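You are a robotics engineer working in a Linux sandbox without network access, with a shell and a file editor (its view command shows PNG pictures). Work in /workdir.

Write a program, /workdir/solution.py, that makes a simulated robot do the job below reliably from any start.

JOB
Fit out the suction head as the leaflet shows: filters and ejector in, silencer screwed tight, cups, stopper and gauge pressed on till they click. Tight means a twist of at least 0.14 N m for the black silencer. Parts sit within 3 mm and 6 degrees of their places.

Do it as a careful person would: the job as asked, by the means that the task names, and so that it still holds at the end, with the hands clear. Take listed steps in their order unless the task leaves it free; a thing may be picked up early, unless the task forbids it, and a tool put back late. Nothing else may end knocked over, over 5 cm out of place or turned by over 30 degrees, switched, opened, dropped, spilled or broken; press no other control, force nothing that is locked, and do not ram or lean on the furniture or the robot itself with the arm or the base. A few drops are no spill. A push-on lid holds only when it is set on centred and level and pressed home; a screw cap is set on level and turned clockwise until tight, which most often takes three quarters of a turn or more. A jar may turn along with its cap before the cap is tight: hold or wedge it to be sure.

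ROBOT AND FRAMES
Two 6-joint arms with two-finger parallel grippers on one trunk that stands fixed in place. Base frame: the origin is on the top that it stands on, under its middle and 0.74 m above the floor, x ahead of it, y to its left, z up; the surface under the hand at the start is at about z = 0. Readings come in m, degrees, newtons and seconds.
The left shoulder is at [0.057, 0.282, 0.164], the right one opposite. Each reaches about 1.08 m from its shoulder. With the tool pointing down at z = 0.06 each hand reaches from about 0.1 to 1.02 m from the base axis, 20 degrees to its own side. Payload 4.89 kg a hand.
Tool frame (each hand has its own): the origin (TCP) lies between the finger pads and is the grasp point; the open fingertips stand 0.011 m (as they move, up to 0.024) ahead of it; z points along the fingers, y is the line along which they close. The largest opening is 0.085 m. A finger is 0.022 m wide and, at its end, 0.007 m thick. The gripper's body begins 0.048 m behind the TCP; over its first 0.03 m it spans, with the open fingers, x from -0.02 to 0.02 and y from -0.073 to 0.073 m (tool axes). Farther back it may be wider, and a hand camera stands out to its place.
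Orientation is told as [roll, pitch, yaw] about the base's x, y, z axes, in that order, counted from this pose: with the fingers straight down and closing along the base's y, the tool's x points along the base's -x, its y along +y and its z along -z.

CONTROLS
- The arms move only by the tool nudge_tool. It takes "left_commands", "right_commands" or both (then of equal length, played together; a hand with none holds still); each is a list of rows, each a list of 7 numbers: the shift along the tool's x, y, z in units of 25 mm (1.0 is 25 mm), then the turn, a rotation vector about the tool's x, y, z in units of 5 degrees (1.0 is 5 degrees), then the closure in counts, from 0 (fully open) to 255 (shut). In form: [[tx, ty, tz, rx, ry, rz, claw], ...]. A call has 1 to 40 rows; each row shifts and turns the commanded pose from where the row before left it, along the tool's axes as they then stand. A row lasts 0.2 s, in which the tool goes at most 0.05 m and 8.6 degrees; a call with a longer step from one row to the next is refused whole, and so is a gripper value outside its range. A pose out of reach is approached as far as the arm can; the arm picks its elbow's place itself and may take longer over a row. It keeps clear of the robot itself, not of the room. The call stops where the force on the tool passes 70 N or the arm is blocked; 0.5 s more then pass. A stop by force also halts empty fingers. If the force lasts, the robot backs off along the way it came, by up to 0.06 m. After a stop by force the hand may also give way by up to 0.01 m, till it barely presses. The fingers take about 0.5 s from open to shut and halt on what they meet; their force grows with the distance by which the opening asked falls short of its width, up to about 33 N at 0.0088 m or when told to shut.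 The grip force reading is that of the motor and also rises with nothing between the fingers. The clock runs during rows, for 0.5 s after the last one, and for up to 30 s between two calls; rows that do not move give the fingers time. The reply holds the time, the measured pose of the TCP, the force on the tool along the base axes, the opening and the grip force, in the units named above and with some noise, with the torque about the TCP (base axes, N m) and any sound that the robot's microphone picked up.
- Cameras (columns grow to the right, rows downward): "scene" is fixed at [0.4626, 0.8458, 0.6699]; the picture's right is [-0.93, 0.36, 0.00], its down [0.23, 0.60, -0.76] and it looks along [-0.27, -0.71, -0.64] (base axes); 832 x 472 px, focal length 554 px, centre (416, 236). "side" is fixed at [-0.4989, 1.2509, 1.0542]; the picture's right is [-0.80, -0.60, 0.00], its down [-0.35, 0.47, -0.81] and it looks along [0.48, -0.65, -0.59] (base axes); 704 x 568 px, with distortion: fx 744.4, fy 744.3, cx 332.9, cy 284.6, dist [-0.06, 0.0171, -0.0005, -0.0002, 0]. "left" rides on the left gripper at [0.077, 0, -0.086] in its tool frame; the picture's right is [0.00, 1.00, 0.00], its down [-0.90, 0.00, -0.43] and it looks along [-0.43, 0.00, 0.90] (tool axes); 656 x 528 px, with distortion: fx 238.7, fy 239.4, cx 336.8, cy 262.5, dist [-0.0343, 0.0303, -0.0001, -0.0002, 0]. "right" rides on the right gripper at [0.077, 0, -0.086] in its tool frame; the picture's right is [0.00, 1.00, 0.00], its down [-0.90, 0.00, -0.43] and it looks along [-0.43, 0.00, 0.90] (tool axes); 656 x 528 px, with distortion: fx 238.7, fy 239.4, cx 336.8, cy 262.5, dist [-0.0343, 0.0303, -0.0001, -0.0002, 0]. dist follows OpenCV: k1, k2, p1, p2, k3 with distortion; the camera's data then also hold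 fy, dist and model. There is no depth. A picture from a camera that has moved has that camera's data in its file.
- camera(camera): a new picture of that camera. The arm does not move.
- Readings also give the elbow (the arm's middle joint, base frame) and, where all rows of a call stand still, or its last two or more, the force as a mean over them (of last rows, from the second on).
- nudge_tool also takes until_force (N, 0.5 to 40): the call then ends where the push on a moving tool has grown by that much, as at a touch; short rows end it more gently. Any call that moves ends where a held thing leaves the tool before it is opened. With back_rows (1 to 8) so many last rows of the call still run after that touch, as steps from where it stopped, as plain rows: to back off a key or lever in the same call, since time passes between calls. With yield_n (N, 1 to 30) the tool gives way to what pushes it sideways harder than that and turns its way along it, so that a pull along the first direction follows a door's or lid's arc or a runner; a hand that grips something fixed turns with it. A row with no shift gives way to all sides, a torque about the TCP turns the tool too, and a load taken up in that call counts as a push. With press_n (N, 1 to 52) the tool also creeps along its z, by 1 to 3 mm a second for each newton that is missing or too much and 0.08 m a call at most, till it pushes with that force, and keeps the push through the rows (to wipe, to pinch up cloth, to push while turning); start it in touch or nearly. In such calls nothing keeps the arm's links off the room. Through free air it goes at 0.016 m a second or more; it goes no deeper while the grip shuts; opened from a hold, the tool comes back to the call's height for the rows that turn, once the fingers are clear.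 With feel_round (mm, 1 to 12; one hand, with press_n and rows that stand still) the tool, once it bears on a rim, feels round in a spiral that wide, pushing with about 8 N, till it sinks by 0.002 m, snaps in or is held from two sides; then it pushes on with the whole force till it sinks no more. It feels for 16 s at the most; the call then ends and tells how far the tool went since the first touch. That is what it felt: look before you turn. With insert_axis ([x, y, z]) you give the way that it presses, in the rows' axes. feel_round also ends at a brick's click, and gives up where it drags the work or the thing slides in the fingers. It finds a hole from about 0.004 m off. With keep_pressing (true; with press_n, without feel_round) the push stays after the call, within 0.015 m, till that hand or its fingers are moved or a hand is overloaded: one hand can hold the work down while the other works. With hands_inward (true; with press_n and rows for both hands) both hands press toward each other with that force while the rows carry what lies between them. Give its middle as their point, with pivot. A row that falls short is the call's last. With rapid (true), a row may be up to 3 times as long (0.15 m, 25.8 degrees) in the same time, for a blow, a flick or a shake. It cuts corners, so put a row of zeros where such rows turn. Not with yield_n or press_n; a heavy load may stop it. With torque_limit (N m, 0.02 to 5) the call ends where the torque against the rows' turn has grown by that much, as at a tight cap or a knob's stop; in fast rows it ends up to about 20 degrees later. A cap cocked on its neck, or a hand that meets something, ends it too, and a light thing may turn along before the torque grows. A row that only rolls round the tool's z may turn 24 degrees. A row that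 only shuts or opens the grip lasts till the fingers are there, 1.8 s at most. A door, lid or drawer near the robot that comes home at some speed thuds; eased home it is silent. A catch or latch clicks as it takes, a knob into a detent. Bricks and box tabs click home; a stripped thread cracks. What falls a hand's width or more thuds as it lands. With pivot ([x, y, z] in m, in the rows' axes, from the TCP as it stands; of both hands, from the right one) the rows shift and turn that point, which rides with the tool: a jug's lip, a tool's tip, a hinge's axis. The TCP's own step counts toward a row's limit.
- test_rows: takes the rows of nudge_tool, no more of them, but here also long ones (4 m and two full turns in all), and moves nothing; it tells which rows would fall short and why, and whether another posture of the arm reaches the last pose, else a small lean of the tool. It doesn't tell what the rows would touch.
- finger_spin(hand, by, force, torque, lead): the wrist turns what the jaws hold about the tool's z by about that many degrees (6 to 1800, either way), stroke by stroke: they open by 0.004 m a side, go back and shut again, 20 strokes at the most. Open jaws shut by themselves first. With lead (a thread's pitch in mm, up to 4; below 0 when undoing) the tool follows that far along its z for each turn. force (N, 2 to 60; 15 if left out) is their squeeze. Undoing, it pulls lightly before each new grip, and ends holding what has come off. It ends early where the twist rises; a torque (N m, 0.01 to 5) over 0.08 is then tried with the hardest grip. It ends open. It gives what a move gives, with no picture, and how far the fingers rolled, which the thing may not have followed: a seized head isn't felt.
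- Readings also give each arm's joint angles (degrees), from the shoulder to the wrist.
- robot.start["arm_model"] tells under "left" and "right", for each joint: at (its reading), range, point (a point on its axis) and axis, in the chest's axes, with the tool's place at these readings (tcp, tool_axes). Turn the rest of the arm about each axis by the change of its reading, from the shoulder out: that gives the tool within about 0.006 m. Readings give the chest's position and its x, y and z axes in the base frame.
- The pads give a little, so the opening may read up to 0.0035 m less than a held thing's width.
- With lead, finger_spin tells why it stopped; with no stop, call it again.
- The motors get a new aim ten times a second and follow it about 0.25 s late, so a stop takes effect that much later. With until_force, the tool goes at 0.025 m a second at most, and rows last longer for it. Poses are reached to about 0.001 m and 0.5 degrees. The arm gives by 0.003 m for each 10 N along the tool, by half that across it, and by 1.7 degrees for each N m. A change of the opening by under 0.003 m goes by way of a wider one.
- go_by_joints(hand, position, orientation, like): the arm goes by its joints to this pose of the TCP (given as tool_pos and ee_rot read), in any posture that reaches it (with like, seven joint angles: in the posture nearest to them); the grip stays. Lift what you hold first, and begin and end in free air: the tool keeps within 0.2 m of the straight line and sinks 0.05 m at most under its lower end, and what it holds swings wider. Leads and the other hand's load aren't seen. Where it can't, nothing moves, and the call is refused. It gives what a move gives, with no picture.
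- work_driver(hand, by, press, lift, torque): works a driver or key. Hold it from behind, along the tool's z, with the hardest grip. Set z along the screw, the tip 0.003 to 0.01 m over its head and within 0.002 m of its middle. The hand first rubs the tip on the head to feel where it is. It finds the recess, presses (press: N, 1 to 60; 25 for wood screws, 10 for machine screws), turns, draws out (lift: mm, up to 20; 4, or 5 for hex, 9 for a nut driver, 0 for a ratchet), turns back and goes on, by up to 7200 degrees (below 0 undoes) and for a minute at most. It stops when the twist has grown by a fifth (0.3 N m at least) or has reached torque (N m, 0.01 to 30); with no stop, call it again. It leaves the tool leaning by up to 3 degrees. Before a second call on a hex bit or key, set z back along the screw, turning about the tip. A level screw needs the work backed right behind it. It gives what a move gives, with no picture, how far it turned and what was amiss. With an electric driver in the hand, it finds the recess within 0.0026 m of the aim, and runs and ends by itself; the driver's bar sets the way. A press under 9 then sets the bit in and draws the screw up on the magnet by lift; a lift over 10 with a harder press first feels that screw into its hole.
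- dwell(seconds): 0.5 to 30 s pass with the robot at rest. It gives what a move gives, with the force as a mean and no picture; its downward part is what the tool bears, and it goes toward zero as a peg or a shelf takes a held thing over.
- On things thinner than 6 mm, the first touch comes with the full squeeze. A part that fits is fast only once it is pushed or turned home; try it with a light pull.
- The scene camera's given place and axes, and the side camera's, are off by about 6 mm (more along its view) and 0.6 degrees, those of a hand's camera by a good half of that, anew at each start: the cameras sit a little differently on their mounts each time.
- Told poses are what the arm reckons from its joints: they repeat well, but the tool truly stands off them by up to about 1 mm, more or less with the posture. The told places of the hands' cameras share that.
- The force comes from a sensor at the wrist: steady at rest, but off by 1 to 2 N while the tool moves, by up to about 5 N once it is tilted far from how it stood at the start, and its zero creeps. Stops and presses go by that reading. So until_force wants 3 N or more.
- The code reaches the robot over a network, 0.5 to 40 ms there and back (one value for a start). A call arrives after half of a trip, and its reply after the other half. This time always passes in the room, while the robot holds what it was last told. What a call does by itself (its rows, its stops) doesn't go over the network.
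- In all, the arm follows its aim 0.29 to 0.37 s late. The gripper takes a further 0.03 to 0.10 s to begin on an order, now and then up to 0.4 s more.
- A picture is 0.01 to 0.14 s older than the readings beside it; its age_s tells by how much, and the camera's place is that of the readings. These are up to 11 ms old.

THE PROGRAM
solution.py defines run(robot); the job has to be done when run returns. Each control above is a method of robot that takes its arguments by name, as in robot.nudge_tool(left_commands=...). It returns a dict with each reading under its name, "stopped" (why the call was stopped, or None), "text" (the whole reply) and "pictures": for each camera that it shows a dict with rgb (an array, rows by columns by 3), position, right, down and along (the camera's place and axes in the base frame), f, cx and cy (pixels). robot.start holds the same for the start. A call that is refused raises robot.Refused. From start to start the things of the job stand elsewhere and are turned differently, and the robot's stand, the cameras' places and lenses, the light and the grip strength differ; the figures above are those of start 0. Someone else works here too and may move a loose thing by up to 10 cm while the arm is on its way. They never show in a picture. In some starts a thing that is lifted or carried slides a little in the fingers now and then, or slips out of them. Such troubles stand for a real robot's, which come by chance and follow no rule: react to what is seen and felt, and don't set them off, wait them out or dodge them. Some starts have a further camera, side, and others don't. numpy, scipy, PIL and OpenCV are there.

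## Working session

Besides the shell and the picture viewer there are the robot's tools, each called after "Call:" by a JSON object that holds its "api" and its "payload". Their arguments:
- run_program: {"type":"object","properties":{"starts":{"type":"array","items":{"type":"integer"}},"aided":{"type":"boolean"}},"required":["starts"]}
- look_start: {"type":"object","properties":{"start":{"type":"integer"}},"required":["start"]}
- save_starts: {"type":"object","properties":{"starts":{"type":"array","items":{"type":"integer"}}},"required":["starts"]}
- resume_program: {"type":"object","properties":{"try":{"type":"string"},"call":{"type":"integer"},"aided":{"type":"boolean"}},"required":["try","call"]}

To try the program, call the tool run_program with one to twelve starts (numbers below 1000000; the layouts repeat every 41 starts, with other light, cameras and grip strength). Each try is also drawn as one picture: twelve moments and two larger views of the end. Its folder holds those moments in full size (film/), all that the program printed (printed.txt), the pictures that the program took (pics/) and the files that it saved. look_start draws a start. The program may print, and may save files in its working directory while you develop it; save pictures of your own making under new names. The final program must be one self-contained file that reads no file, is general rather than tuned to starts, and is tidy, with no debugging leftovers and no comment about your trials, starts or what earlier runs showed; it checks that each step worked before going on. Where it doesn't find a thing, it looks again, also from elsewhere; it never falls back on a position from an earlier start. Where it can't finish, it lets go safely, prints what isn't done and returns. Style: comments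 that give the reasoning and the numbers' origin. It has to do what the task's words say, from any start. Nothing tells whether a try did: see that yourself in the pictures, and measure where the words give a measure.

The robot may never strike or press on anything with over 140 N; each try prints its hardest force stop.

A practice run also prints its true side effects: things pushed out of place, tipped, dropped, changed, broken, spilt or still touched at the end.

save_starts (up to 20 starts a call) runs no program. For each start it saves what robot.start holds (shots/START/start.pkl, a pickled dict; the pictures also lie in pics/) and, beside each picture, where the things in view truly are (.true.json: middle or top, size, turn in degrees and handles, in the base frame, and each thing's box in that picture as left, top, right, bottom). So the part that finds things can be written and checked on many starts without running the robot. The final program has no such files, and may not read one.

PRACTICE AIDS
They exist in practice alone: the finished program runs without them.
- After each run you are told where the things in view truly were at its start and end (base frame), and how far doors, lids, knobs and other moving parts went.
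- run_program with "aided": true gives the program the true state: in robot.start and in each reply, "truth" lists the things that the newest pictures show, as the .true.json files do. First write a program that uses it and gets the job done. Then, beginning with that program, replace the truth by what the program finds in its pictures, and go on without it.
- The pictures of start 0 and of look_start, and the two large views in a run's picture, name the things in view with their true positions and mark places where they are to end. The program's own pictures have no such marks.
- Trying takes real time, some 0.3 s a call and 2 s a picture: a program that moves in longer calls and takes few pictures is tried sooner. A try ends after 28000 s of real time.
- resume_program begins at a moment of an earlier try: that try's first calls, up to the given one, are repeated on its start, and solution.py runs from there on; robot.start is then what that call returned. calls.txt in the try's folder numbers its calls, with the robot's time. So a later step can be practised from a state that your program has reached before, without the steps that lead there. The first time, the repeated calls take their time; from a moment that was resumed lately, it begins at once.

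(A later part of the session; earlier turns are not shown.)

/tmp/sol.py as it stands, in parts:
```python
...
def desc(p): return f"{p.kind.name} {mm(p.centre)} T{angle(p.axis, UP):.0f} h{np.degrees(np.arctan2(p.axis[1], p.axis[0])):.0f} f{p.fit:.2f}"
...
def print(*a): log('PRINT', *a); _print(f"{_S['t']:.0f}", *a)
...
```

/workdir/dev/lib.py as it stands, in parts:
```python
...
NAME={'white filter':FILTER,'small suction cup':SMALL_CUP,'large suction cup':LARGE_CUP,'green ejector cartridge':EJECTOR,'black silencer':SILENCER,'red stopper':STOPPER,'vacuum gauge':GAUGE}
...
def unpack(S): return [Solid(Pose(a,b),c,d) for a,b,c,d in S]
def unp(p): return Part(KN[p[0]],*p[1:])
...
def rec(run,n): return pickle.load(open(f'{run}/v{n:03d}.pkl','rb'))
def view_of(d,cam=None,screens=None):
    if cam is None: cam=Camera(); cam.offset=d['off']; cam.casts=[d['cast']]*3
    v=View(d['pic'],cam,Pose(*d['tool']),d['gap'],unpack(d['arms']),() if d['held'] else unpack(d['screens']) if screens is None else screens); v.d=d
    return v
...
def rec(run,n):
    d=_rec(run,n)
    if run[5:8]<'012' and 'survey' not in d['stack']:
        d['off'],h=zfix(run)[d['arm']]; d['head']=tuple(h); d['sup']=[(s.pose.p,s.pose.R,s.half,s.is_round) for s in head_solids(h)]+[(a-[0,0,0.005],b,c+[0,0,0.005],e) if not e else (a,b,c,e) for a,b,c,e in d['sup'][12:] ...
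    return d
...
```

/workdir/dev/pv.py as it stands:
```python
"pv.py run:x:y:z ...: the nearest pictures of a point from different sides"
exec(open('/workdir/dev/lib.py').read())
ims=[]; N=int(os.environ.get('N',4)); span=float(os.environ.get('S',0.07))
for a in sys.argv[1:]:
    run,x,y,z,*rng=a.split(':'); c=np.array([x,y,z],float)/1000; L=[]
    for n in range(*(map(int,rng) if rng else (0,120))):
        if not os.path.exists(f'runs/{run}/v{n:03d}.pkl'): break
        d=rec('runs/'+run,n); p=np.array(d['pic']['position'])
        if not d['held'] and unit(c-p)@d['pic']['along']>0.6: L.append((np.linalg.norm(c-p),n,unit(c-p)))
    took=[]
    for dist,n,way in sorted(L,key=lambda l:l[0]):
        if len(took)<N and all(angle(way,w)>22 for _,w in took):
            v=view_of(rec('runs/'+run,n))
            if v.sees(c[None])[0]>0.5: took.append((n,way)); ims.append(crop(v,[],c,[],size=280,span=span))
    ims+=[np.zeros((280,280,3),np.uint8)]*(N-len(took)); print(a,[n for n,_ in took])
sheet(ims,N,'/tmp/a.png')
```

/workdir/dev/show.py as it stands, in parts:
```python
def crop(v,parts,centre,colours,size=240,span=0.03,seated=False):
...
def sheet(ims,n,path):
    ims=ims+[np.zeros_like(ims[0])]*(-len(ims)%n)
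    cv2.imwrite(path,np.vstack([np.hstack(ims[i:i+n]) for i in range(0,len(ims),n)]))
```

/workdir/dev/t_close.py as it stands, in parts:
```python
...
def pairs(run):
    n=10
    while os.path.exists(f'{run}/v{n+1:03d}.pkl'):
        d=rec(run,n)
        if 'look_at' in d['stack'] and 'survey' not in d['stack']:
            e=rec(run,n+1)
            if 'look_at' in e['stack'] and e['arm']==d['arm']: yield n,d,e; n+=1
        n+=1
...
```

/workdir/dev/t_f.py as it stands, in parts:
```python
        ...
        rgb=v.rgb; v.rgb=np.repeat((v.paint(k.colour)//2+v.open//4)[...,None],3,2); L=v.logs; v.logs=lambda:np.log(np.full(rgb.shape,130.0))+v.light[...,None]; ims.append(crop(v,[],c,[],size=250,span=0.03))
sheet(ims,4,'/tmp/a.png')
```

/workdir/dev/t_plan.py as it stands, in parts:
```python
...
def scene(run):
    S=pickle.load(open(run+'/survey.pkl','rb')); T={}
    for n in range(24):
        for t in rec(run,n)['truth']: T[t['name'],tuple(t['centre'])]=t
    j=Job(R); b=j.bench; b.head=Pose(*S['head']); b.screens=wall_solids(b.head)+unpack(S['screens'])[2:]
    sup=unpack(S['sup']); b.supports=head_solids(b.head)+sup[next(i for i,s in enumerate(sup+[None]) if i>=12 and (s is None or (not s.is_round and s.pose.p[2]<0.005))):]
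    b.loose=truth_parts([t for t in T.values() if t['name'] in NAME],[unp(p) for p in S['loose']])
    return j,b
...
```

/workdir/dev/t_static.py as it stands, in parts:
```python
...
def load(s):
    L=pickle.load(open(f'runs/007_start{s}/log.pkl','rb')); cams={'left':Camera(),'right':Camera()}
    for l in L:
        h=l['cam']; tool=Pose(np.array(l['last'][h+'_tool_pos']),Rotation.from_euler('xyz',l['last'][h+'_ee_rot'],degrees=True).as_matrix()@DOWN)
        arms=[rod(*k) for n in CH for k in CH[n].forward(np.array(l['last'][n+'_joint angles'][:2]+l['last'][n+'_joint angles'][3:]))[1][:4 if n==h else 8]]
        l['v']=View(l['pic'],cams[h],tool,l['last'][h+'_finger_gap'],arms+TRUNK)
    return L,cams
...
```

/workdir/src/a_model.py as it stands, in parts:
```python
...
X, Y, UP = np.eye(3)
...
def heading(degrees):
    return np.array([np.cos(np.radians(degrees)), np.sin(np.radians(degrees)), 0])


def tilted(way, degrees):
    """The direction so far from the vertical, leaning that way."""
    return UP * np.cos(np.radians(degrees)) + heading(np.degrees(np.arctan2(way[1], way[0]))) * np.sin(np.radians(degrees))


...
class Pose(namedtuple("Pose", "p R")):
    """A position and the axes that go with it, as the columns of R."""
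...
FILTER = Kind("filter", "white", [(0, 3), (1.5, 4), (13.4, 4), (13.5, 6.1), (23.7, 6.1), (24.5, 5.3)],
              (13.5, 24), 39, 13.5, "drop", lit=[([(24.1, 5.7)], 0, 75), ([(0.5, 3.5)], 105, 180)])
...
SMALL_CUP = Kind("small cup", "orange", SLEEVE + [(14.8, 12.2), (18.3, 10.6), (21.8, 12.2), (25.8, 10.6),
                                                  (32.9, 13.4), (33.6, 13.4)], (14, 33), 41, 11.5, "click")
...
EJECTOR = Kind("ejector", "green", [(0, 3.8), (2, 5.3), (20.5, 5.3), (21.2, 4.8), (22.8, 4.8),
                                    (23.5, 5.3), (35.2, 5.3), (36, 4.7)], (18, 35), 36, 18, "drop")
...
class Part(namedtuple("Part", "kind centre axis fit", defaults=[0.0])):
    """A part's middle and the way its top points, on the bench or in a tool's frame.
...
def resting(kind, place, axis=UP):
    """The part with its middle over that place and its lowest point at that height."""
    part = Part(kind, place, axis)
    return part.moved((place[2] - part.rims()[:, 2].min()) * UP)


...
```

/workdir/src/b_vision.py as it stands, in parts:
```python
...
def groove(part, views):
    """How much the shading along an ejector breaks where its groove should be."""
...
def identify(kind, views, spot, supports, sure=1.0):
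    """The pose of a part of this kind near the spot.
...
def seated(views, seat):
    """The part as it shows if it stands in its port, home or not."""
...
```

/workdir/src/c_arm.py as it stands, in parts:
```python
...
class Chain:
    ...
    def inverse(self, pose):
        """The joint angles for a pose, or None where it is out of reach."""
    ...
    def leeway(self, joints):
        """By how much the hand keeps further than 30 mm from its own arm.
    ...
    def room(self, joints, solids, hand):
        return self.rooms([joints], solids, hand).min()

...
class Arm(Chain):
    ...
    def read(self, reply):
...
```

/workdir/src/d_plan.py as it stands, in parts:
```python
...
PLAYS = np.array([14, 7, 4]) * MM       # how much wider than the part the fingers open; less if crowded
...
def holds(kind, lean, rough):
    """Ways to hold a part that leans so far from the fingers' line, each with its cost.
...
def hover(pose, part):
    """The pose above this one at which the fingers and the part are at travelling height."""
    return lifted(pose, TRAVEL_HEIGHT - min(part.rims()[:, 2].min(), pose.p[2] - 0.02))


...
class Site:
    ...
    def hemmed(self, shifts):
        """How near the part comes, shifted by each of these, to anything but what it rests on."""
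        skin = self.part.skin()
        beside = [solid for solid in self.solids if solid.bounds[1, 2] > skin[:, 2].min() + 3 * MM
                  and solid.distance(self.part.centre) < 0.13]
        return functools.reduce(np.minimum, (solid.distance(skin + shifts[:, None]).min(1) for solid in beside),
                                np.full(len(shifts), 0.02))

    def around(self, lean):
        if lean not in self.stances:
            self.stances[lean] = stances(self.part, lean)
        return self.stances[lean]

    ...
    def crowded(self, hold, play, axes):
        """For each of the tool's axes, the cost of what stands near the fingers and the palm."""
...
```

```bash
cd /workdir; cat dev/lib.py dev/layer.py dev/t_plan.py dev/build.sh; ls dev runs
```

```text
import sys,glob,pickle,time,os,re
exec(''.join(open(f).read() for f in sorted(glob.glob('/workdir/src/[a-z]_*.py'))))
exec(open('/workdir/dev/show.py').read())
NAME={'white filter':FILTER,'small suction cup':SMALL_CUP,'large suction cup':LARGE_CUP,'green ejector cartridge':EJECTOR,'black silencer':SILENCER,'red stopper':STOPPER,'vacuum gauge':GAUGE}
KN={k.name:k for k in KINDS}
def unpack(S): return [Solid(Pose(a,b),c,d) for a,b,c,d in S]
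def unp(p): return Part(KN[p[0]],*p[1:])
def mm(v): return '(' + ','.join(f'{x * 1000:.1f}' for x in v) + ')'
def desc(p): return f"{p.kind.name} {mm(p.centre)} T{angle(p.axis, UP):.0f} h{np.degrees(np.arctan2(p.axis[1], p.axis[0])):.0f} f{p.fit:.2f}"
def rec(run,n): return pickle.load(open(f'{run}/v{n:03d}.pkl','rb'))
def view_of(d,cam=None,screens=None):
    if cam is None: cam=Camera(); cam.offset=d['off']; cam.casts=[d['cast']]*3
    v=View(d['pic'],cam,Pose(*d['tool']),d['gap'],unpack(d['arms']),() if d['held'] else unpack(d['screens']) if screens is None else screens); v.d=d
    return v
def survey_views(run):
    S=pickle.load(open(run+'/survey.pkl','rb')); cams={h:Camera() for h in S['off']}; V=[]; scr=unpack(S['screens'])
    for h in cams: cams[h].offset=S['off'][h]
    for n in range(100):
        if not os.path.exists(f'{run}/v{n:03d}.pkl'): break
        d=pickle.load(open(f'{run}/v{n:03d}.pkl','rb'))
        if 'survey' not in d['stack']: break
        V.append(view_of(d,cams[d['arm']],scr))
    T=list({(t['name'],tuple(t['centre'])):t for v in V for t in v.d['truth'] or [] if t['name'] in NAME}.values())
    return S,V,T
def report(parts,T,tol=3.5,fmin=0.3):
    out=[]; used=set(); good=[]
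    for t in T:
        c=[(np.linalg.norm(p.centre-t['centre']),i) for i,p in enumerate(parts) if p.kind is NAME[t['name']]]
        if not c or min(c)[0]>0.02: out.append(f"MISSED {NAME[t['name']].name} {t['centre']} T{t['tilt']}"); continue
        i=min(c)[1]; used.add(i); p=parts[i]; e=(p.centre-t['centre'])*1000
        if np.linalg.norm(e)>tol or p.fit<fmin or abs(angle(p.axis,UP)-t['tilt'])>9: out.append(f"{p.kind.name[:5]} {e[0]:.0f},{e[1]:.0f},{e[2]:.0f} f{p.fit:.2f} T{angle(p.axis,UP):.0f}/{t['tilt']}")
        else: good.append([*e,p.fit])
    out+=[f"FALSE {p.kind.name[:5]} {np.round(p.centre*1000).astype(int)} f{p.fit:.2f}" for i,p in enumerate(parts) if i not in used and p.fit>0.25]
    g=np.array(good).reshape(-1,4)
    return (f"{len(g)} ok mean {np.round(g.mean(0),1)}; " if len(g) else '')+'; '.join(out)
def draw(im,v,solids,col):
    for s in solids:
        half=s.corner
        if s.is_round: lines=[s.pose.to_world(ring(half[0],17,half[2]))]
        else:
            C=grid([-1,1],[-1,1],[-1,1]); lines=[s.pose.to_world((a+(b-a)*np.linspace(0,1,30)[:,None])*half) for a in C for b in C if (a!=b).sum()==1 and (b>=a).all()]
        for P in lines:
            P=P[P[:,2]>-0.003]
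            if len(P)>1: cv2.polylines(im,[np.clip(v.project(P)*16,-30000,30000).astype(np.int32)],False,col,1,cv2.LINE_AA,4)
_ZFIX={}
def zfix(run):
    "runs before 012 were calibrated on older bore heights: calibrate them again"
    if run not in _ZFIX:
        S,V,T=_survey_views(run); _ZFIX[run]={}
        for arm in ('left','right'):
            C=[v for v in V if v.d['arm']==arm and 'calibrate' in v.d['stack']]; h=calibrate(C[0].camera,C,Pose(*S['head'])); _ZFIX[run][arm]=(C[0].camera.offset,h)
    return _ZFIX[run]
_rec,_survey_views=rec,survey_views
def rec(run,n):
    d=_rec(run,n)
    if run[5:8]<'012' and 'survey' not in d['stack']:
        d['off'],h=zfix(run)[d['arm']]; d['head']=tuple(h); d['sup']=[(s.pose.p,s.pose.R,s.half,s.is_round) for s in head_solids(h)]+[(a-[0,0,0.005],b,c+[0,0,0.005],e) if not e else (a,b,c,e) for a,b,c,e in d['sup'][12:]]
    return d
def survey_views(run):
    S,V,T=_survey_views(run)
    if run[5:8]<'012':
        for v in V: v.camera.offset=zfix(run)[v.d['arm']][0]
        for v in V: v.aim(unpack(S['screens']))
    return S,V,T


# ======================= development layer (never in the final program) =======================
import pickle, sys, time, traceback
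MODE = '@@MODE@@'.split()
_LOG = open('log.txt', 'w', buffering=1)
_NAME = {'white filter': FILTER, 'small suction cup': SMALL_CUP, 'large suction cup': LARGE_CUP, 'green ejector cartridge': EJECTOR,
         'black silencer': SILENCER, 'red stopper': STOPPER, 'vacuum gauge': GAUGE}
_S = dict(t=0, n=0, truth=[], cpu=time.process_time(), calls=0)
def mm(v): return '(' + ','.join(f'{x * 1000:.1f}' for x in v) + ')'
def log(*a): _LOG.write(f"{_S['t']:.1f} " + ' '.join(map(str, a)) + '\n')
def desc(p): return f"{p.kind.name} {mm(p.centre)} T{angle(p.axis, UP):.0f} h{np.degrees(np.arctan2(p.axis[1], p.axis[0])):.0f} f{p.fit:.2f}"
def err(p):
    c = [(np.linalg.norm(p.centre - t['centre']), i) for i, t in enumerate(_S['truth'] or []) if _NAME.get(t['name']) is p.kind]
    if not c: return 'notruth'
    t = _S['truth'][min(c)[1]]
    return f"err{mm(p.centre - t['centre'])} trueT{t['tilt']}"
def pack(S): return [(x.pose.p, x.pose.R, x.half, x.is_round) for x in S]
def packp(p): return (p.kind.name, p.centre, p.axis, p.fit)
class Proxy:
    def __init__(s, r): s.r, s.start, s.Refused = r, r.start, r.Refused
    def __getattr__(s, name):
        def call(**k):
            cpu = time.process_time() - _S['cpu']
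            r = getattr(s.r, name)(**k); _S['cpu'] = time.process_time(); _S['calls'] += 1
            _S['t'] = r.get('t', _S['t'])
            who = '<'.join(f.name for f in reversed(traceback.extract_stack(limit=7)[:-1]) if f.name not in ('follow', 'glide', 'wrapped', 'attempt', 'work'))
            if name == 'camera': _S['truth'], _S['pic'] = r.get('truth'), r['pictures'][k['camera']]; log(f"  #{_S['calls']} camera {_S['n']}"); return r
            if name == 'test_rows':
                if any('fall short' in x for x in r): log('  TEST', r['text'][:300].replace('\n', ' | '))
                return r
            h = k.get('hand') or ('left' if 'left_commands' in k else 'right')
            extra = {a: b for a, b in r.items() if not a.startswith(('left_', 'right_', 'chest', 'stopped')) and 'allow a turn' not in a
                     and a not in ('text', 'pictures', 't', 'truth', 'stops so far')}
            log(f"  #{_S['calls']} {who} {h[0]} n{len(k.get(h + '_commands', []))}", {a: b for a, b in k.items() if 'commands' not in a and a not in ('hand', 'insert_axis')} or '',
                mm(r[h + '_tool_pos']), r[h + '_ee_rot'], 'F', r[h + '_wrist_force'], f"gap{r[h + '_finger_gap'] * 1000:.1f}",
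                (r['stopped'] or '')[:110], extra or '', f'cpu{cpu:.1f}' if cpu > 1 else '')
            return r
        return call
def after(cls, name, fn):
    old = getattr(cls, name)
    def wrapped(*a, **k):
        out = old(*a, **k); fn(out, *a, **k); return out
    setattr(cls, name, wrapped)
def _save(view, job, arm):
    b = job.bench; stack = [f.name for f in traceback.extract_stack(limit=9) if f.name != 'wrapped']
    pickle.dump(dict(pic=_S['pic'], arm=arm.name, tool=tuple(arm.pose), gap=arm.gap, arms=pack(view.arms), screens=pack(b.screens), sup=pack(b.supports),
                     off=arm.camera.offset, cast=np.median(arm.camera.casts, 0), truth=_S['truth'], stack=stack, t=_S['t'], held=arm.held and packp(arm.held),
                     head=arm.head and tuple(arm.head), fitted=[(k.name, p) for k, p in b.fitted]), open(f"v{_S['n']:03d}.pkl", 'wb'))
    _S['n'] += 1
after(Job, 'picture', _save)
def _surveyed(_, job):
    b = job.bench
    for a in job.arms: log('CAL', a.name, mm(a.head.p), f'{np.degrees(a.head.R[1, 0]):.2f}', mm(a.camera.offset[:3]), np.round(np.degrees(a.camera.offset[3:]), 2))
    for p in b.loose: log('SEEN', desc(p))
    pickle.dump(dict(head=tuple(b.head), screens=pack(b.screens), sup=pack(b.supports), loose=[packp(p) for p in b.loose],
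                     off={a.name: a.camera.offset for a in job.arms}), open('survey.pkl', 'wb'))
    if 'survey' in MODE: raise Stuck('survey only')
after(Job, 'survey', _surveyed)
after(Job, 'candidate', lambda p, job, kind: log('CAND', desc(p)))
after(Job, 'inspect', lambda p, job, kind: log('INSP', desc(p), err(p)))
def _planned(p, b, part, arms, stubborn):
    if p is None: return log('PLAN none')
    if p.aim == 'shove': return log(f"PLAN {p.arm.name} SHOVE c{p.cost:.1f} tip{mm(p.pick.to_world([0, 0, tip_reach(SHUT)]))} by{mm(p.goal.p - p.pick.p)} tilt{angle(p.pick.R[:, 2], -UP):.0f}")
    log(f"PLAN {p.arm.name} {p.aim} cost{p.cost:.1f} lean{np.degrees(np.arctan2(p.hold.axis[0], -p.hold.axis[2])):.0f} hold{mm(p.hold.centre)} play{p.play * 1000:.0f} tilt{angle(p.pick.R[:, 2], -UP):.0f}",
        'goal', desc(p.goal) if isinstance(p.goal, Part) else p.goal)
after(Bench, 'plan', _planned)
_hold = Job.check_hold
def check_hold(job, arm):
    was = arm.held; _hold(job, arm); now = arm.held; seen = _S.get('rated')
    if was.kind.width < 0.014:
        job.picture(arm); return log('HOLD', was.kind.name, 'was', err(was.to_world(arm.pose)), f'T{angle(was.to_world(arm.pose).axis, UP):.0f}', f'gap{arm.gap * 1000:.1f}')
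    log('HOLD', now.kind.name, 'TAKEN' if now is not was else 'kept', f'f{seen.fit:.2f}', 'was', err(was.to_world(arm.pose)), f'T{angle(was.to_world(arm.pose).axis, UP):.0f}',
        'seen', err(seen).split()[0], f'T{angle(seen.axis, UP):.0f}', f'gap{arm.gap * 1000:.1f}')
Job.check_hold = check_hold
_rated = Outlines.rated
def rated(o, part):
    out = _rated(o, part)
    if sys._getframe(1).f_code.co_name in ('seated', 'check_hold'): _S['rated'] = out
    return out
Outlines.rated = rated
after(Job, 'sits', lambda ok, job, views, kind, port: log('SITS', ok, port, len(views), desc(_S['rated']), 'vs seat', mm(_S['rated'].centre - job.bench.seat(kind, port, job.active.head).centre),
      'seat', err(job.bench.seat(kind, port, job.active.head))))
def _limit(_, job, *a):
    if _S['t'] > 1900 and 'nolimit' not in MODE and not _S.get('over'): _S['over'] = 1; raise Stuck('dev time limit')
after(Job, 'search', _limit); after(Job, 'candidate', _limit)
_print = print
def print(*a): log('PRINT', *a); _print(f"{_S['t']:.0f}", *a)
_run = run
def run(robot):
    try: _run(Proxy(robot))
    except Exception:
        log(traceback.format_exc()); raise
    log('END cpu', round(time.process_time()))
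"plan every part of the given layouts from the truth, with the furniture of a surveyed run"
exec(open('dev/lib.py').read())
class R: start=pickle.load(open('shots/6/start.pkl','rb'))
def truth_parts(T,loose):
    out=[]
    for t in T:
        k=NAME[t['name']]; c=np.array(t['centre']); axis=UP
        if t['tilt']>3:
            near=min([p for p in loose if p.kind is k],key=lambda p:np.linalg.norm(p.centre-c)); h=np.degrees(np.arctan2(near.axis[1],near.axis[0]))
            axis=heading(h)*np.sin(np.radians(t['tilt']))+UP*np.cos(np.radians(t['tilt']))
            if np.linalg.norm(near.centre-c)<0.012 and abs(angle(near.axis,UP)-t['tilt'])<8: c=near.centre
        p=Part(k,c,axis,1.0); out.append(p)
    return out
def scene(run):
    S=pickle.load(open(run+'/survey.pkl','rb')); T={}
    for n in range(24):
        for t in rec(run,n)['truth']: T[t['name'],tuple(t['centre'])]=t
    j=Job(R); b=j.bench; b.head=Pose(*S['head']); b.screens=wall_solids(b.head)+unpack(S['screens'])[2:]
    sup=unpack(S['sup']); b.supports=head_solids(b.head)+sup[next(i for i,s in enumerate(sup+[None]) if i>=12 and (s is None or (not s.is_round and s.pose.p[2]<0.005))):]
    b.loose=truth_parts([t for t in T.values() if t['name'] in NAME],[unp(p) for p in S['loose']])
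    return j,b
def dplan(plan):
    if plan is None: return 'NONE'
    if plan.aim=='shove': return f"{plan.arm.name[0]} SHOVE c{plan.cost:.1f} tip{mm(plan.pick.to_world([0,0,tip_reach(SHUT)]))} by{mm(plan.goal.p-plan.pick.p)} tilt{angle(plan.pick.R[:,2],-UP):.0f}"
    return f"{plan.arm.name[0]} {plan.aim} c{plan.cost:.1f} lean{np.degrees(np.arctan2(plan.hold.axis[0],-plan.hold.axis[2])):.0f} play{plan.play*1000:.0f} tilt{angle(plan.pick.R[:,2],-UP):.0f}"+(f' via T{angle(plan.goal.axis,UP):.0f}' if plan.aim=='turn' else '')
if __name__=='__main__' and 't_plan' in sys.argv[0]:
  for run in sys.argv[1:]:
    j,b=scene(run); o=[]; t00=time.time()
    for kind,ports in STEPS:
        for p in sorted([p for p in b.loose if p.kind is kind],key=lambda p:p.axis[2]):
            t0=time.time(); plan=b.plan(p,dict.fromkeys(j.arms,0),False); dt=time.time()-t0
            view=any(b.viewpoints(a,p.centre,CLOSE,DOWN) for a in j.arms)
            if plan is None or plan.cost>7 or plan.aim!='fit' or dt>6 or not view:
                o.append(f"{kind.name[:5]} {np.round(p.centre[:2]*1000).astype(int)} T{angle(p.axis,UP):.0f} {dt:.0f}s "+('' if view else 'NOVIEW ')+dplan(plan))
            port=plan.goal if plan and plan.aim=='fit' else b.open_ports(kind)[0]
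            b.forget(p); b.fitted[kind,port]=b.seat(kind,port,b.head)
    print(run[5:],f'{time.time()-t00:.0f}s','\n    '.join(o),flush=True)
#!/bin/bash
# build.sh [dev [mode words]]: concatenate the sections; with "dev", append the logging layer
cd /workdir; cat src/[a-z]_*.py > /tmp/sol.py
if [ "$1" = dev ]; then shift; sed "s/@@MODE@@/$*/" dev/layer.py >> /tmp/sol.py; fi
python -m py_compile /tmp/sol.py && cp /tmp/sol.py solution.py
dev:
at.py
build.sh
closeups.py
crops.py
e1.py
e2.py
e3.py
e4.py
e5.py
e6.py
e7.py
ed.py
idx.py
kin0.py
layer.py
lg.sh
lib.py
lib0.py
lib1.py
list.py
mkpairs.py
mont.py
ov.py
ovh.py
pv.py
raw.py
sheet.py
show.py
t1.py
t2.py
t3.py
t4.py
t_all.py
t_bias.py
t_clamp.py
t_close.py
t_f.py
t_head.py
t_hold.py
t_hold2.py
t_hold3.py
t_hold4.py
t_kind.py
t_lie.py
t_mem.py
t_moves.py
t_parts.py
t_plan.py
t_poses.py
t_prof.py
t_profile.py
t_rand.py
t_sil.py
t_static.py
t_survey.py
t_tray.py
t_white.py
tk.sh
ts.sh
tw.sh
vis0.py

runs:
003_start0
004_start0
005_start0
006_start0
007_start11
007_start12
007_start15
007_start3
007_start4
007_start9
008_start0
009_start0
009_start6
010_start0
011_start0
011_start6
012_start0
012_start11
012_start15
012_start3
012_start6
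012_start9
013_start12
013_start15
013_start17
013_start3
013_start4
013_start8
013_start9
014_start15
015_start15
016_start10
016_start12
016_start15
016_start17
016_start20
016_start26
016_start3
017_start11
017_start13
017_start14
017_start16
017_start18
017_start29
017_start7
```

```bash
cd /workdir; cat dev/lg.sh; grep -n "PLAN\|INSP\|PRINT\|left the tool" runs/017_start14/log.txt | cut -c1-200 | sed -n 14,50p
```

```text
#!/bin/bash
# lg.sh run t0 t1 [v]: the log between two times; v adds the robot calls
awk -v a=$2 -v b=$3 '$1>=a && $1<=b' $1/log.txt | grep -v -E "SEEN|camera [0-9]" | { if [ "$4" = v ]; then grep -v "travel<"; else grep -v -E "^[0-9.]+   #"; fi; } | sed -e "s/the force on the tool changed by as much as was asked.*/TOUCH/" -e 's/stopped in row \([0-9]*\) ([a-z]* hand):/row\1/' -e 's/<fit_one//' | cut -c1-${W:-210}
265:397.3 PLAN left fit cost3.7 lean0 hold(7.0,0.0,28.0) play14 tilt0 goal 8
287:447.0 INSP small cup (355.1,296.4,16.8) T0 h0 f0.68 err(0.1,-0.6,-0.2) trueT0
288:447.0 PLAN left fit cost0.2 lean0 hold(0.0,0.0,22.7) play14 tilt0 goal 5
308:479.7 INSP small cup (218.3,444.3,16.8) T0 h0 f0.52 err(-0.7,0.3,-0.2) trueT0
309:479.7 PLAN left fit cost1.9 lean-30 hold(3.3,0.0,21.8) play14 tilt30 goal 6
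314:492.7   #330 travel<go<bring<persist l n20  (291.1,380.9,123.6) [1.2, -23.5, 99.7] F [0.7, -0.1, 0.0] gap0.0 stopped in row 9 (left hand): the held thing left the tool; the commanded pose is now t
315:492.7 PRINT Setback: the left arm was stopped on its way.
326:509.7 INSP small cup (171.4,414.6,12.3) T86 h-160 f0.56 err(-0.6,0.6,0.3) trueT86
327:509.7 PLAN none
328:509.7 PRINT Setback: there is no way to get at that small cup.
334:521.8 INSP small cup (171.6,414.7,12.3) T86 h-160 f0.55 err(-0.4,0.7,0.3) trueT86
335:521.8 PLAN none
336:521.8 PRINT Setback: there is no way to get at that small cup.
342:534.6 INSP small cup (171.4,414.7,12.3) T86 h-160 f0.54 err(-0.6,0.7,0.3) trueT86
343:534.6 PLAN none
344:534.6 PRINT Setback: there is no way to get at that small cup.
355:556.4 INSP small cup (171.4,414.8,12.3) T86 h-160 f0.57 err(-0.6,0.8,0.3) trueT86
356:556.4 PLAN none
357:556.4 PRINT Setback: there is no way to get at that small cup.
440:733.5 INSP small cup (171.9,414.1,12.3) T86 h-161 f0.45 err(-0.1,0.1,0.3) trueT86
441:733.5 PLAN none
442:733.5 PRINT Setback: there is no way to get at that small cup.
448:750.4 INSP small cup (171.3,414.6,12.3) T86 h-160 f0.54 err(-0.7,0.6,0.3) trueT86
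449:750.4 PLAN none
450:750.4 PRINT Setback: there is no way to get at that small cup.
456:765.0 INSP small cup (171.4,414.7,12.3) T86 h-160 f0.54 err(-0.6,0.7,0.3) trueT86
457:765.0 PLAN none
458:765.0 PRINT Setback: there is no way to get at that small cup.
464:779.8 INSP small cup (171.4,414.7,12.3) T86 h-160 f0.58 err(-0.6,0.7,0.3) trueT86
465:779.8 PLAN none
466:779.8 PRINT Setback: there is no way to get at that small cup.
476:807.2 INSP small cup (172.2,414.5,12.3) T86 h-161 f0.57 err(0.2,0.5,0.3) trueT86
477:807.2 PLAN none
478:807.2 PRINT Setback: there is no way to get at that small cup.
484:823.0 INSP small cup (171.9,414.2,12.3) T86 h-161 f0.40 err(-0.1,0.2,0.3) trueT86
485:823.0 PLAN none
486:823.0 PRINT Setback: there is no way to get at that small cup.
```

```bash
cd /workdir; export OMP_NUM_THREADS=1; cat > /tmp/d14.py <<'E'
exec(open('dev/t_plan.py').read().split("if __name__")[0])
j,b=scene('runs/017_start14')
for p in b.loose: print(desc(p))
print(b.head.p)
cup=resting(SMALL_CUP,np.array([.1714,.4146,0]),tilted(heading(-160),86))._replace(fit=1)
b.loose=[p for p in b.loose if p.kind is not FILTER and p.kind is not SMALL_CUP]+[cup]
site=b.site(cup,cup)
print('hemmed',site.hemmed(0*UP[None]))
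for arm in j.arms:
  for lean in range(-180,180,15):
    axes,costs=site.around(lean)
    if not len(axes): continue
    for hold_cost,hold in sorted(holds(SMALL_CUP,lean,True),key=lambda h:h[0])[:1]:
        cr=site.crowded(hold,PLAYS[1],axes)
        for i in range(len(axes)):
            pose=Pose(cup.centre-axes[i]@hold.centre,axes[i])
            q=arm.inverse(pose); q2=arm.inverse(hover(pose,cup))
            if q is None: s='noIK'
            else:
                s=f'leeway {arm.leeway(q)*1000:.0f} {arm.leeway(q2)*1000 if q2 is not None else -999:.0f} room {arm.room(q,site.solids+site.others[arm],-0.1*UP[None])*1000:.0f} room_nopark {arm.room(q,site.solids,-0.1*UP[None])*1000:.0f}'
            if abs(axes[i][2,1])<0.1: print(arm.name,lean,np.round(axes[i][:,2],2),np.round(axes[i][:,0],1),f'{cr[i]:.1f}',s)
E
python3 /tmp/d14.py
python3 dev/pv.py 2>&1 | tail -1; grep -n "camera" runs/017_start14/log.txt | awk '$0 ~ /^[0-9]+:50/' | head
```

```text
filter (557.0,14.0,12.0) T0 h0 f1.00
filter (356.0,-60.0,18.0) T0 h0 f1.00
filter (439.0,102.0,12.0) T0 h0 f1.00
filter (283.0,0.0,12.0) T0 h0 f1.00
filter (343.0,99.0,12.0) T0 h0 f1.00
filter (470.0,198.0,12.0) T0 h0 f1.00
ejector (415.6,-197.8,5.3) T90 h-9 f1.00
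large cup (163.0,527.0,17.0) T0 h0 f1.00
small cup (219.0,444.0,17.0) T0 h0 f1.00
large cup (307.0,411.0,23.0) T0 h0 f1.00
large cup (456.0,468.0,17.0) T0 h0 f1.00
small cup (355.0,297.0,17.0) T0 h0 f1.00
large cup (421.0,260.0,17.0) T0 h0 f1.00
silencer (409.0,41.0,19.0) T0 h0 f1.00
stopper (418.0,-318.0,13.0) T0 h0 f1.00
gauge (357.0,164.0,17.0) T0 h0 f1.00
[0.28401285 0.14525499 0.        ]
hemmed [0.01308025]
left -135 [-0.71 -0.26 -0.66] [ 0.6  0.2 -0.8] inf leeway 25 -20 room 35 room_nopark 35
left -120 [-0.53 -0.19 -0.83] [ 0.8  0.3 -0.6] 1.0 leeway -9 -35 room 40 room_nopark 40
left -105 [-0.31 -0.11 -0.95] [ 0.9  0.3 -0.3] 0.0 noIK
left -90 [-0.07 -0.02 -1.  ] [ 0.9  0.3 -0.1] inf noIK
left -75 [ 0.18  0.07 -0.98] [0.9 0.3 0.2] inf noIK
left -60 [ 0.41  0.15 -0.9 ] [0.8 0.3 0.4] inf noIK
left -45 [ 0.62  0.22 -0.75] [0.7 0.3 0.7] inf noIK
left -30 [ 0.78  0.28 -0.56] [0.5 0.2 0.8] inf noIK
left 30 [ 0.78  0.28 -0.56] [-0.5 -0.2 -0.8] inf noIK
left 45 [ 0.62  0.22 -0.75] [-0.7 -0.3 -0.7] inf noIK
left 60 [ 0.41  0.15 -0.9 ] [-0.8 -0.3 -0.4] inf noIK
left 75 [ 0.18  0.07 -0.98] [-0.9 -0.3 -0.2] inf noIK
left 90 [-0.07 -0.02 -1.  ] [-0.9 -0.3  0.1] 1.9 noIK
left 105 [-0.31 -0.11 -0.95] [-0.9 -0.3  0.3] 0.0 noIK
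left 120 [-0.53 -0.19 -0.83] [-0.8 -0.3  0.6] 1.0 leeway -50 -35 room 40 room_nopark 40
left 135 [-0.71 -0.26 -0.66] [-0.6 -0.2  0.8] inf leeway -10 -20 room 35 room_nopark 35
right -135 [-0.71 -0.26 -0.66] [ 0.6  0.2 -0.8] inf noIK
right -120 [-0.53 -0.19 -0.83] [ 0.8  0.3 -0.6] 1.0 noIK
right -105 [-0.31 -0.11 -0.95] [ 0.9  0.3 -0.3] 0.0 leeway 142 141 room -15 room_nopark 12
right -90 [-0.07 -0.02 -1.  ] [ 0.9  0.3 -0.1] inf leeway 127 123 room -42 room_nopark -7
right -75 [ 0.18  0.07 -0.98] [0.9 0.3 0.2] inf leeway 113 106 room -102 room_nopark -19
right -60 [ 0.41  0.15 -0.9 ] [0.8 0.3 0.4] inf leeway 100 92 room -96 room_nopark -28
right -45 [ 0.62  0.22 -0.75] [0.7 0.3 0.7] inf leeway 85 82 room -83 room_nopark -37
right -30 [ 0.78  0.28 -0.56] [0.5 0.2 0.8] inf leeway 52 56 room -58 room_nopark -50
right 30 [ 0.78  0.28 -0.56] [-0.5 -0.2 -0.8] inf leeway 52 56 room -58 room_nopark -50
right 45 [ 0.62  0.22 -0.75] [-0.7 -0.3 -0.7] inf leeway 85 82 room -83 room_nopark -37
right 60 [ 0.41  0.15 -0.9 ] [-0.8 -0.3 -0.4] inf leeway 100 92 room -96 room_nopark -28
right 75 [ 0.18  0.07 -0.98] [-0.9 -0.3 -0.2] inf leeway 113 106 room -102 room_nopark -19
right 90 [-0.07 -0.02 -1.  ] [-0.9 -0.3  0.1] 1.9 leeway 127 123 room -42 room_nopark -7
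right 105 [-0.31 -0.11 -0.95] [-0.9 -0.3  0.3] 0.0 leeway 142 141 room -15 room_nopark 12
right 120 [-0.53 -0.19 -0.83] [-0.8 -0.3  0.6] 1.0 noIK
right 135 [-0.71 -0.26 -0.66] [-0.6 -0.2  0.8] inf noIK
IndexError: list index out of range
323:507.2   #340 camera 84
325:509.7   #343 camera 85
```

```bash
cd /workdir; export OMP_NUM_THREADS=1; cat > /tmp/d.py <<'E'
exec(open('dev/lib.py').read())
d=rec('runs/017_start29',87)
for t in d['truth']:
    if 'ejec' in t['name']: print(t)
E
python3 /tmp/d.py; grep -h "INSP ejector" runs/01[367]_*/log.txt | cut -c1-120; cat dev/mkpairs.py; cat dev/ts.sh; cat dev/show.py
```

```text
{'name': 'green ejector cartridge', 'centre': [0.398, -0.399, 0.006], 'size': [0.011, 0.011, 0.036], 'yaw': 180.0, 'tilt': 90, 'foot_top_z': [-0.001, 0.012]}
542.4 INSP ejector (419.7,80.3,18.0) T0 h0 f0.82 err(-0.3,1.3,0.0) trueT0
1250.8 INSP ejector (215.3,-238.3,18.0) T0 h0 f0.88 err(0.3,0.7,0.0) trueT0
937.6 INSP ejector (354.1,-100.3,24.0) T0 h0 f0.72 err(1.1,0.7,0.0) trueT0
623.5 INSP ejector (164.1,-268.1,18.0) T0 h0 f0.76 err(0.1,1.9,0.0) trueT0
998.0 INSP ejector (93.6,-209.9,18.0) T0 h0 f0.81 err(2.6,0.1,0.0) trueT0
581.0 INSP ejector (482.4,-324.9,18.0) T0 h0 f0.76 err(0.4,1.1,0.0) trueT0
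547.0 INSP ejector (419.9,80.0,18.0) T0 h0 f0.85 err(-0.1,1.0,0.0) trueT0
659.8 INSP ejector (369.6,-325.1,18.0) T0 h0 f0.83 err(-0.4,-0.1,0.0) trueT0
979.0 INSP ejector (215.2,-238.4,18.0) T0 h0 f0.85 err(0.2,0.6,0.0) trueT0
811.8 INSP ejector (535.6,-423.8,18.0) T0 h0 f0.77 err(-0.4,-0.8,0.0) trueT0
512.2 INSP ejector (391.3,-152.2,18.0) T0 h0 f0.81 err(1.3,-0.2,0.0) trueT0
900.8 INSP ejector (455.8,-180.1,4.8) T90 h9 f0.86 err(-0.2,-0.1,-0.2) trueT90
929.7 INSP ejector (439.8,-139.7,5.3) T90 h90 f0.89 err(-1.2,-0.7,0.3) trueT90
971.9 INSP ejector (439.6,-141.7,18.0) T0 h0 f0.86 err(-0.4,-0.7,0.0) trueT0
577.0 INSP ejector (456.6,152.5,18.0) T0 h0 f0.87 err(-0.4,0.5,0.0) trueT0
533.8 INSP ejector (385.9,-327.0,24.0) T0 h0 f0.86 err(-1.1,-1.0,0.0) trueT0
654.4 INSP ejector (390.4,-448.7,18.0) T0 h0 f0.79 err(1.4,1.3,0.0) trueT0
579.9 INSP ejector (416.2,-358.1,5.3) T90 h-90 f0.82 err(0.2,-0.1,0.3) trueT90
612.5 INSP ejector (398.9,-398.8,5.3) T90 h-90 f0.83 err(0.9,0.2,-0.7) trueT90
648.9 INSP ejector (400.6,-400.3,18.0) T180 h-180 f0.67 err(0.6,0.7,0.0) trueT180
679.6 INSP ejector (399.0,-398.6,5.3) T90 h0 f0.88 err(1.0,0.4,-0.7) trueT90
710.6 INSP ejector (405.6,-401.1,5.3) T90 h90 f0.81 err(0.6,-0.1,-0.7) trueT90
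740.1 INSP ejector (399.2,-401.6,18.0) T0 h0 f0.76 err(0.2,0.4,0.0) trueT0
767.9 INSP ejector (427.1,-364.9,5.3) T90 h34 f0.82 err(0.1,0.1,-0.7) trueT90
794.3 INSP ejector (296.5,-425.2,5.3) T90 h-143 f0.80 err(0.5,0.8,-0.7) trueT90
820.5 INSP ejector (360.2,-418.5,5.3) T90 h89 f0.80 err(0.2,0.5,0.3) trueT90
850.9 INSP ejector (360.6,-418.6,18.0) T0 h0 f0.81 err(0.6,0.4,0.0) trueT0
696.5 INSP ejector (398.7,-193.8,18.0) T0 h0 f0.85 err(0.7,-0.8,0.0) trueT0
"index of all close pairs with their aim"
exec(open('dev/t_close.py').read().split("if __name__")[0])
L=[]
for run in sorted(glob.glob('runs/01[3-9]_*')+glob.glob('runs/02*_*')):
    if not os.path.exists(run+'/v030.pkl'): continue
    for n,d,e in pairs(run):
        if 'search' in d['stack']: continue
        best=None; R=d['tool'][1]; p,q=[Pose(*x['tool']).to_world(LENS) for x in (d,e)]
        for a,b in itertools.permutations(SIGHTS,2):
            A=np.column_stack([R@a,-R@b]); s=np.linalg.lstsq(A,q-p,rcond=None)[0]
            er=np.linalg.norm(A@s-(q-p))+abs(s[0]-s[1])+abs((p+s[0]*R@a)[2]-0.02)*0.1
            if s[0]>0.1 and (best is None or er<best[0]): best=(er,p+s[0]*R@a)
        if best and best[0]<0.02: L.append(dict(run=run,n=n,aim=best[1],truth=list({(t['name'],tuple(t['centre'])):t for t in (d['truth'] or [])+(e['truth'] or []) if t['name'] in NAME}.values()),fitted=d['fitted'],inspect='inspect' in d['stack']))
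pickle.dump(L,open('/tmp/pairs.pkl','wb')); print(len(L))
export OMP_NUM_THREADS=1; (python3 dev/t_sil.py 0 >/tmp/o1.txt & python3 dev/t_sil.py 1 >/tmp/o2.txt; wait); cat /tmp/o1.txt /tmp/o2.txt | sort > /tmp/o.txt; grep ^X /tmp/o.txt; for k in T F; do echo $k $(grep ^$k /tmp/o.txt | cut -d' ' -f2); done; grep ^T /tmp/o.txt | head -3; grep ^F /tmp/o.txt | tail -3
def crop(v,parts,centre,colours,size=240,span=0.03,seated=False):
    "picture round centre with the outline points (red) and each part's silhouette"
    c=v.project(centre); r=span/v.grain(centre); k=size/(2*r)
    M=np.array([[k,0,size/2-k*c[0]],[0,k,size/2-k*c[1]]])
    im=cv2.warpAffine(np.clip(v.rgb[...,::-1]*(130/np.exp(np.median(v.logs()[...,1]-v.light))),0,255).astype(np.uint8),M,(size,size),flags=cv2.INTER_CUBIC)
    px=(grid(np.arange(size),np.arange(size))[:,::-1]-M[:,2])/k; rays=v.rays(px)
    for p,col in zip(parts,[(0,255,0),(255,255,0),(255,0,255)]):
        if p is None: continue
        for face in p.kind.faces(seated).values():
            m=(face.miss(p.centre[None],p.axis[None],v.pose.p[None],rays)[0]<0).reshape(size,size).astype(np.uint8)
            im[(m-cv2.erode(m,np.ones((3,3),np.uint8)))>0]=col
    for colour in colours:
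        rays,_=v.outline(colour)
        for q in v.project(v.pose.p+rays)*k+M[:,2]:
            if 0<=q[0]<size and 0<=q[1]<size: cv2.circle(im,tuple(q.astype(int)),1,(0,0,255),-1)
    return im
def sheet(ims,n,path):
    ims=ims+[np.zeros_like(ims[0])]*(-len(ims)%n)
    cv2.imwrite(path,np.vstack([np.hstack(ims[i:i+n]) for i in range(0,len(ims),n)]))
```

```bash
cd /workdir; export OMP_NUM_THREADS=1; python3 dev/mkpairs.py; cat > dev/t_groove.py <<'E'
exec(open('dev/lib.py').read())
L=pickle.load(open('/tmp/pairs.pkl','rb')); ims=[]; out=[]
for e in L:
    for t in e['truth']:
        if NAME[t['name']] is EJECTOR and np.linalg.norm(e['aim']-t['centre'])<0.05:
            V=[view_of(rec(e['run'],e['n']+k)) for k in (0,1)]
            c=np.array(t['centre']); sup=unpack(V[0].d['sup'])
            if c[2]>0.045: p=seated(V,Part(EJECTOR,c,UP))
            else: p=identify(EJECTOR,V,c,sup)
            if p.fit<0.3: continue
            out.append((e['run'],e['n'],packp:=(p.kind.name,p.centre,p.axis,p.fit),t))
            print(e['run'][5:],e['n'],desc(p),'T',t['tilt'],'yaw',t['yaw'],f"{groove(p,V):.3f} {groove(p._replace(axis=-p.axis),V):.3f}",flush=True)
pickle.dump(out,open('/tmp/ej.pkl','wb'))
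E
python3 dev/t_groove.py
```

```text
1331
013_start12 28 ejector (420.2,80.6,18.0) T0 h0 f0.88 T 0 yaw 7.0 0.023 0.011
013_start12 86 ejector (419.7,80.3,18.0) T0 h0 f0.82 T 0 yaw 7.0 0.015 0.002
013_start12 89 ejector (311.1,-10.4,53.7) T0 h54 f0.65 T 0 yaw -9.0 0.004 0.100
013_start17 202 ejector (215.3,-238.3,18.0) T0 h0 f0.88 T 0 yaw 77.0 0.009 0.003
013_start17 205 ejector (310.4,-111.5,54.3) T3 h40 f0.76 T 0 yaw 167.0 0.012 0.082
013_start4 159 ejector (354.1,-100.3,24.0) T0 h0 f0.72 T 0 yaw 5.0 0.040 0.007
013_start4 162 ejector (261.5,37.2,53.5) T4 h68 f0.78 T 0 yaw 21.0 0.024 0.063
013_start8 94 ejector (164.1,-268.1,18.0) T0 h0 f0.76 T 0 yaw 80.0 0.023 0.003
013_start8 97 ejector (310.7,89.1,53.8) T4 h51 f0.77 T 0 yaw -130.0 0.045 0.034
013_start9 185 ejector (93.6,-209.9,18.0) T0 h0 f0.81 T 0 yaw 130.0 0.015 0.002
013_start9 188 ejector (261.6,-61.3,54.1) T4 h23 f0.82 T 0 yaw -137.0 0.006 0.038
016_start10 91 ejector (482.4,-324.9,18.0) T0 h0 f0.76 T 0 yaw -163.0 0.028 0.006
016_start10 94 ejector (260.7,-111.4,54.0) T2 h47 f0.74 T 0 yaw -148.0 0.018 0.068
016_start12 48 ejector (420.2,80.7,18.0) T0 h0 f0.85 T 0 yaw 7.0 0.022 0.010
016_start12 82 ejector (419.9,80.0,18.0) T0 h0 f0.85 T 0 yaw 7.0 0.015 0.001
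016_start12 85 ejector (310.3,-10.6,54.4) T2 h37 f0.73 T 0 yaw -8.0 0.008 0.112
016_start15 91 ejector (369.6,-325.1,18.0) T0 h0 f0.83 T 0 yaw 107.0 0.055 0.006
016_start15 94 ejector (309.2,87.1,53.7) T4 h36 f0.80 T 0 yaw 152.0 0.048 0.023
016_start17 182 ejector (215.2,-238.4,18.0) T0 h0 f0.85 T 0 yaw 77.0 0.008 0.002
016_start17 185 ejector (310.5,-111.7,54.0) T3 h33 f0.77 T 0 yaw 167.0 0.022 0.070
016_start20 132 ejector (535.6,-423.8,18.0) T0 h0 f0.77 T 0 yaw 95.0 0.059 0.010
016_start20 135 ejector (309.5,-213.4,54.0) T3 h35 f0.80 T 0 yaw 124.0 0.028 0.094
016_start26 82 ejector (391.3,-152.2,18.0) T0 h0 f0.81 T 0 yaw 156.0 0.036 0.002
016_start26 85 ejector (311.2,-162.7,53.9) T3 h24 f0.90 T 0 yaw 171.0 0.022 0.082
016_start3 137 ejector (455.5,-179.9,5.2) T90 h9 f0.90 T 90 yaw 99.0 0.073 0.008
016_start3 196 ejector (455.8,-180.1,4.8) T90 h9 f0.86 T 90 yaw 99.0 0.045 0.007
016_start3 199 ejector (439.8,-139.7,5.3) T90 h90 f0.89 T 90 yaw -180.0 0.094 0.013
016_start3 202 ejector (439.6,-141.7,18.0) T0 h0 f0.86 T 0 yaw 167.0 0.021 0.006
016_start3 205 ejector (310.2,-62.5,54.2) T3 h41 f0.74 T 0 yaw -177.0 0.007 0.088
017_start11 37 ejector (177.1,-363.7,18.0) T0 h0 f0.59 T 0 yaw -28.0 0.077 0.012
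017_start13 70 ejector (456.9,152.6,18.0) T0 h0 f0.85 T 0 yaw 175.0 0.034 0.005
017_start13 86 ejector (456.6,152.5,18.0) T0 h0 f0.87 T 0 yaw 175.0 0.028 0.001
017_start13 89 ejector (310.7,87.6,55.0) T2 h44 f0.70 T 0 yaw 160.0 0.009 0.086
017_start16 86 ejector (385.9,-327.0,24.0) T0 h0 f0.86 T 0 yaw 17.0 0.009 0.003
017_start16 89 ejector (309.7,-113.7,53.7) T2 h25 f0.81 T 0 yaw 47.0 0.014 0.103
017_start18 103 ejector (390.4,-448.7,18.0) T0 h0 f0.79 T 0 yaw 93.0 0.025 0.008
017_start18 106 ejector (310.5,-61.0,54.2) T4 h30 f0.74 T 0 yaw 154.0 0.011 0.047
017_start29 84 ejector (416.2,-358.1,5.3) T90 h-90 f0.82 T 90 yaw 1.0 0.023 0.009
017_start29 87 ejector (398.9,-398.8,5.3) T90 h-90 f0.83 T 90 yaw 180.0 0.016 0.012
017_start29 90 ejector (400.6,-400.3,18.0) T180 h-180 f0.67 T 180 yaw 66.0 0.064 0.004
017_start29 93 ejector (399.0,-398.6,5.3) T90 h0 f0.88 T 90 yaw -89.0 0.022 0.003
017_start29 96 ejector (405.6,-401.1,5.3) T90 h90 f0.81 T 90 yaw 180.0 0.024 0.007
017_start29 99 ejector (399.2,-401.6,18.0) T0 h0 f0.76 T 0 yaw 58.0 0.056 0.005
017_start29 103 ejector (427.1,-364.9,5.3) T90 h34 f0.82 T 90 yaw 124.0 0.034 0.006
017_start29 107 ejector (296.5,-425.2,5.3) T90 h-143 f0.80 T 90 yaw -52.0 0.019 0.009
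017_start29 110 ejector (360.2,-418.5,5.3) T90 h89 f0.80 T 90 yaw -180.0 0.017 0.009
017_start29 113 ejector (360.6,-418.6,18.0) T0 h0 f0.81 T 0 yaw -61.0 0.059 0.004
017_start29 116 ejector (311.1,-12.5,54.2) T5 h44 f0.79 T 0 yaw 15.0 0.021 0.031
017_start7 98 ejector (398.7,-193.8,18.0) T0 h0 f0.85 T 0 yaw 151.0 0.030 0.001
017_start7 101 ejector (310.5,-113.1,53.8) T4 h24 f0.79 T 0 yaw 165.0 0.024 0.071
017_start7 105 ejector (310.9,-113.3,54.5) T3 h40 f0.53 T 0 yaw 165.0 0.073 0.108
```

```bash
cd /workdir; export OMP_NUM_THREADS=1; cat > /tmp/d.py <<'E'
exec(open('dev/lib.py').read())
out=pickle.load(open('/tmp/ej.pkl','rb')); ims=[]
sel=[o for o in out if o[3]['tilt']==90][:12]
for run,n,p,t in sel:
    p=unp(p)
    for k in (0,1):
        v=view_of(rec(run,n+k)); im=crop(v,[],p.centre,[],size=240,span=0.024); cv2.putText(im,f'{run[-2:]} {n+k}',(2,14),0,0.5,(255,255,255),1); ims.append(im)
sheet(ims,6,'/tmp/a.png')
E
python3 /tmp/d.py
```

```text
(no output)
```

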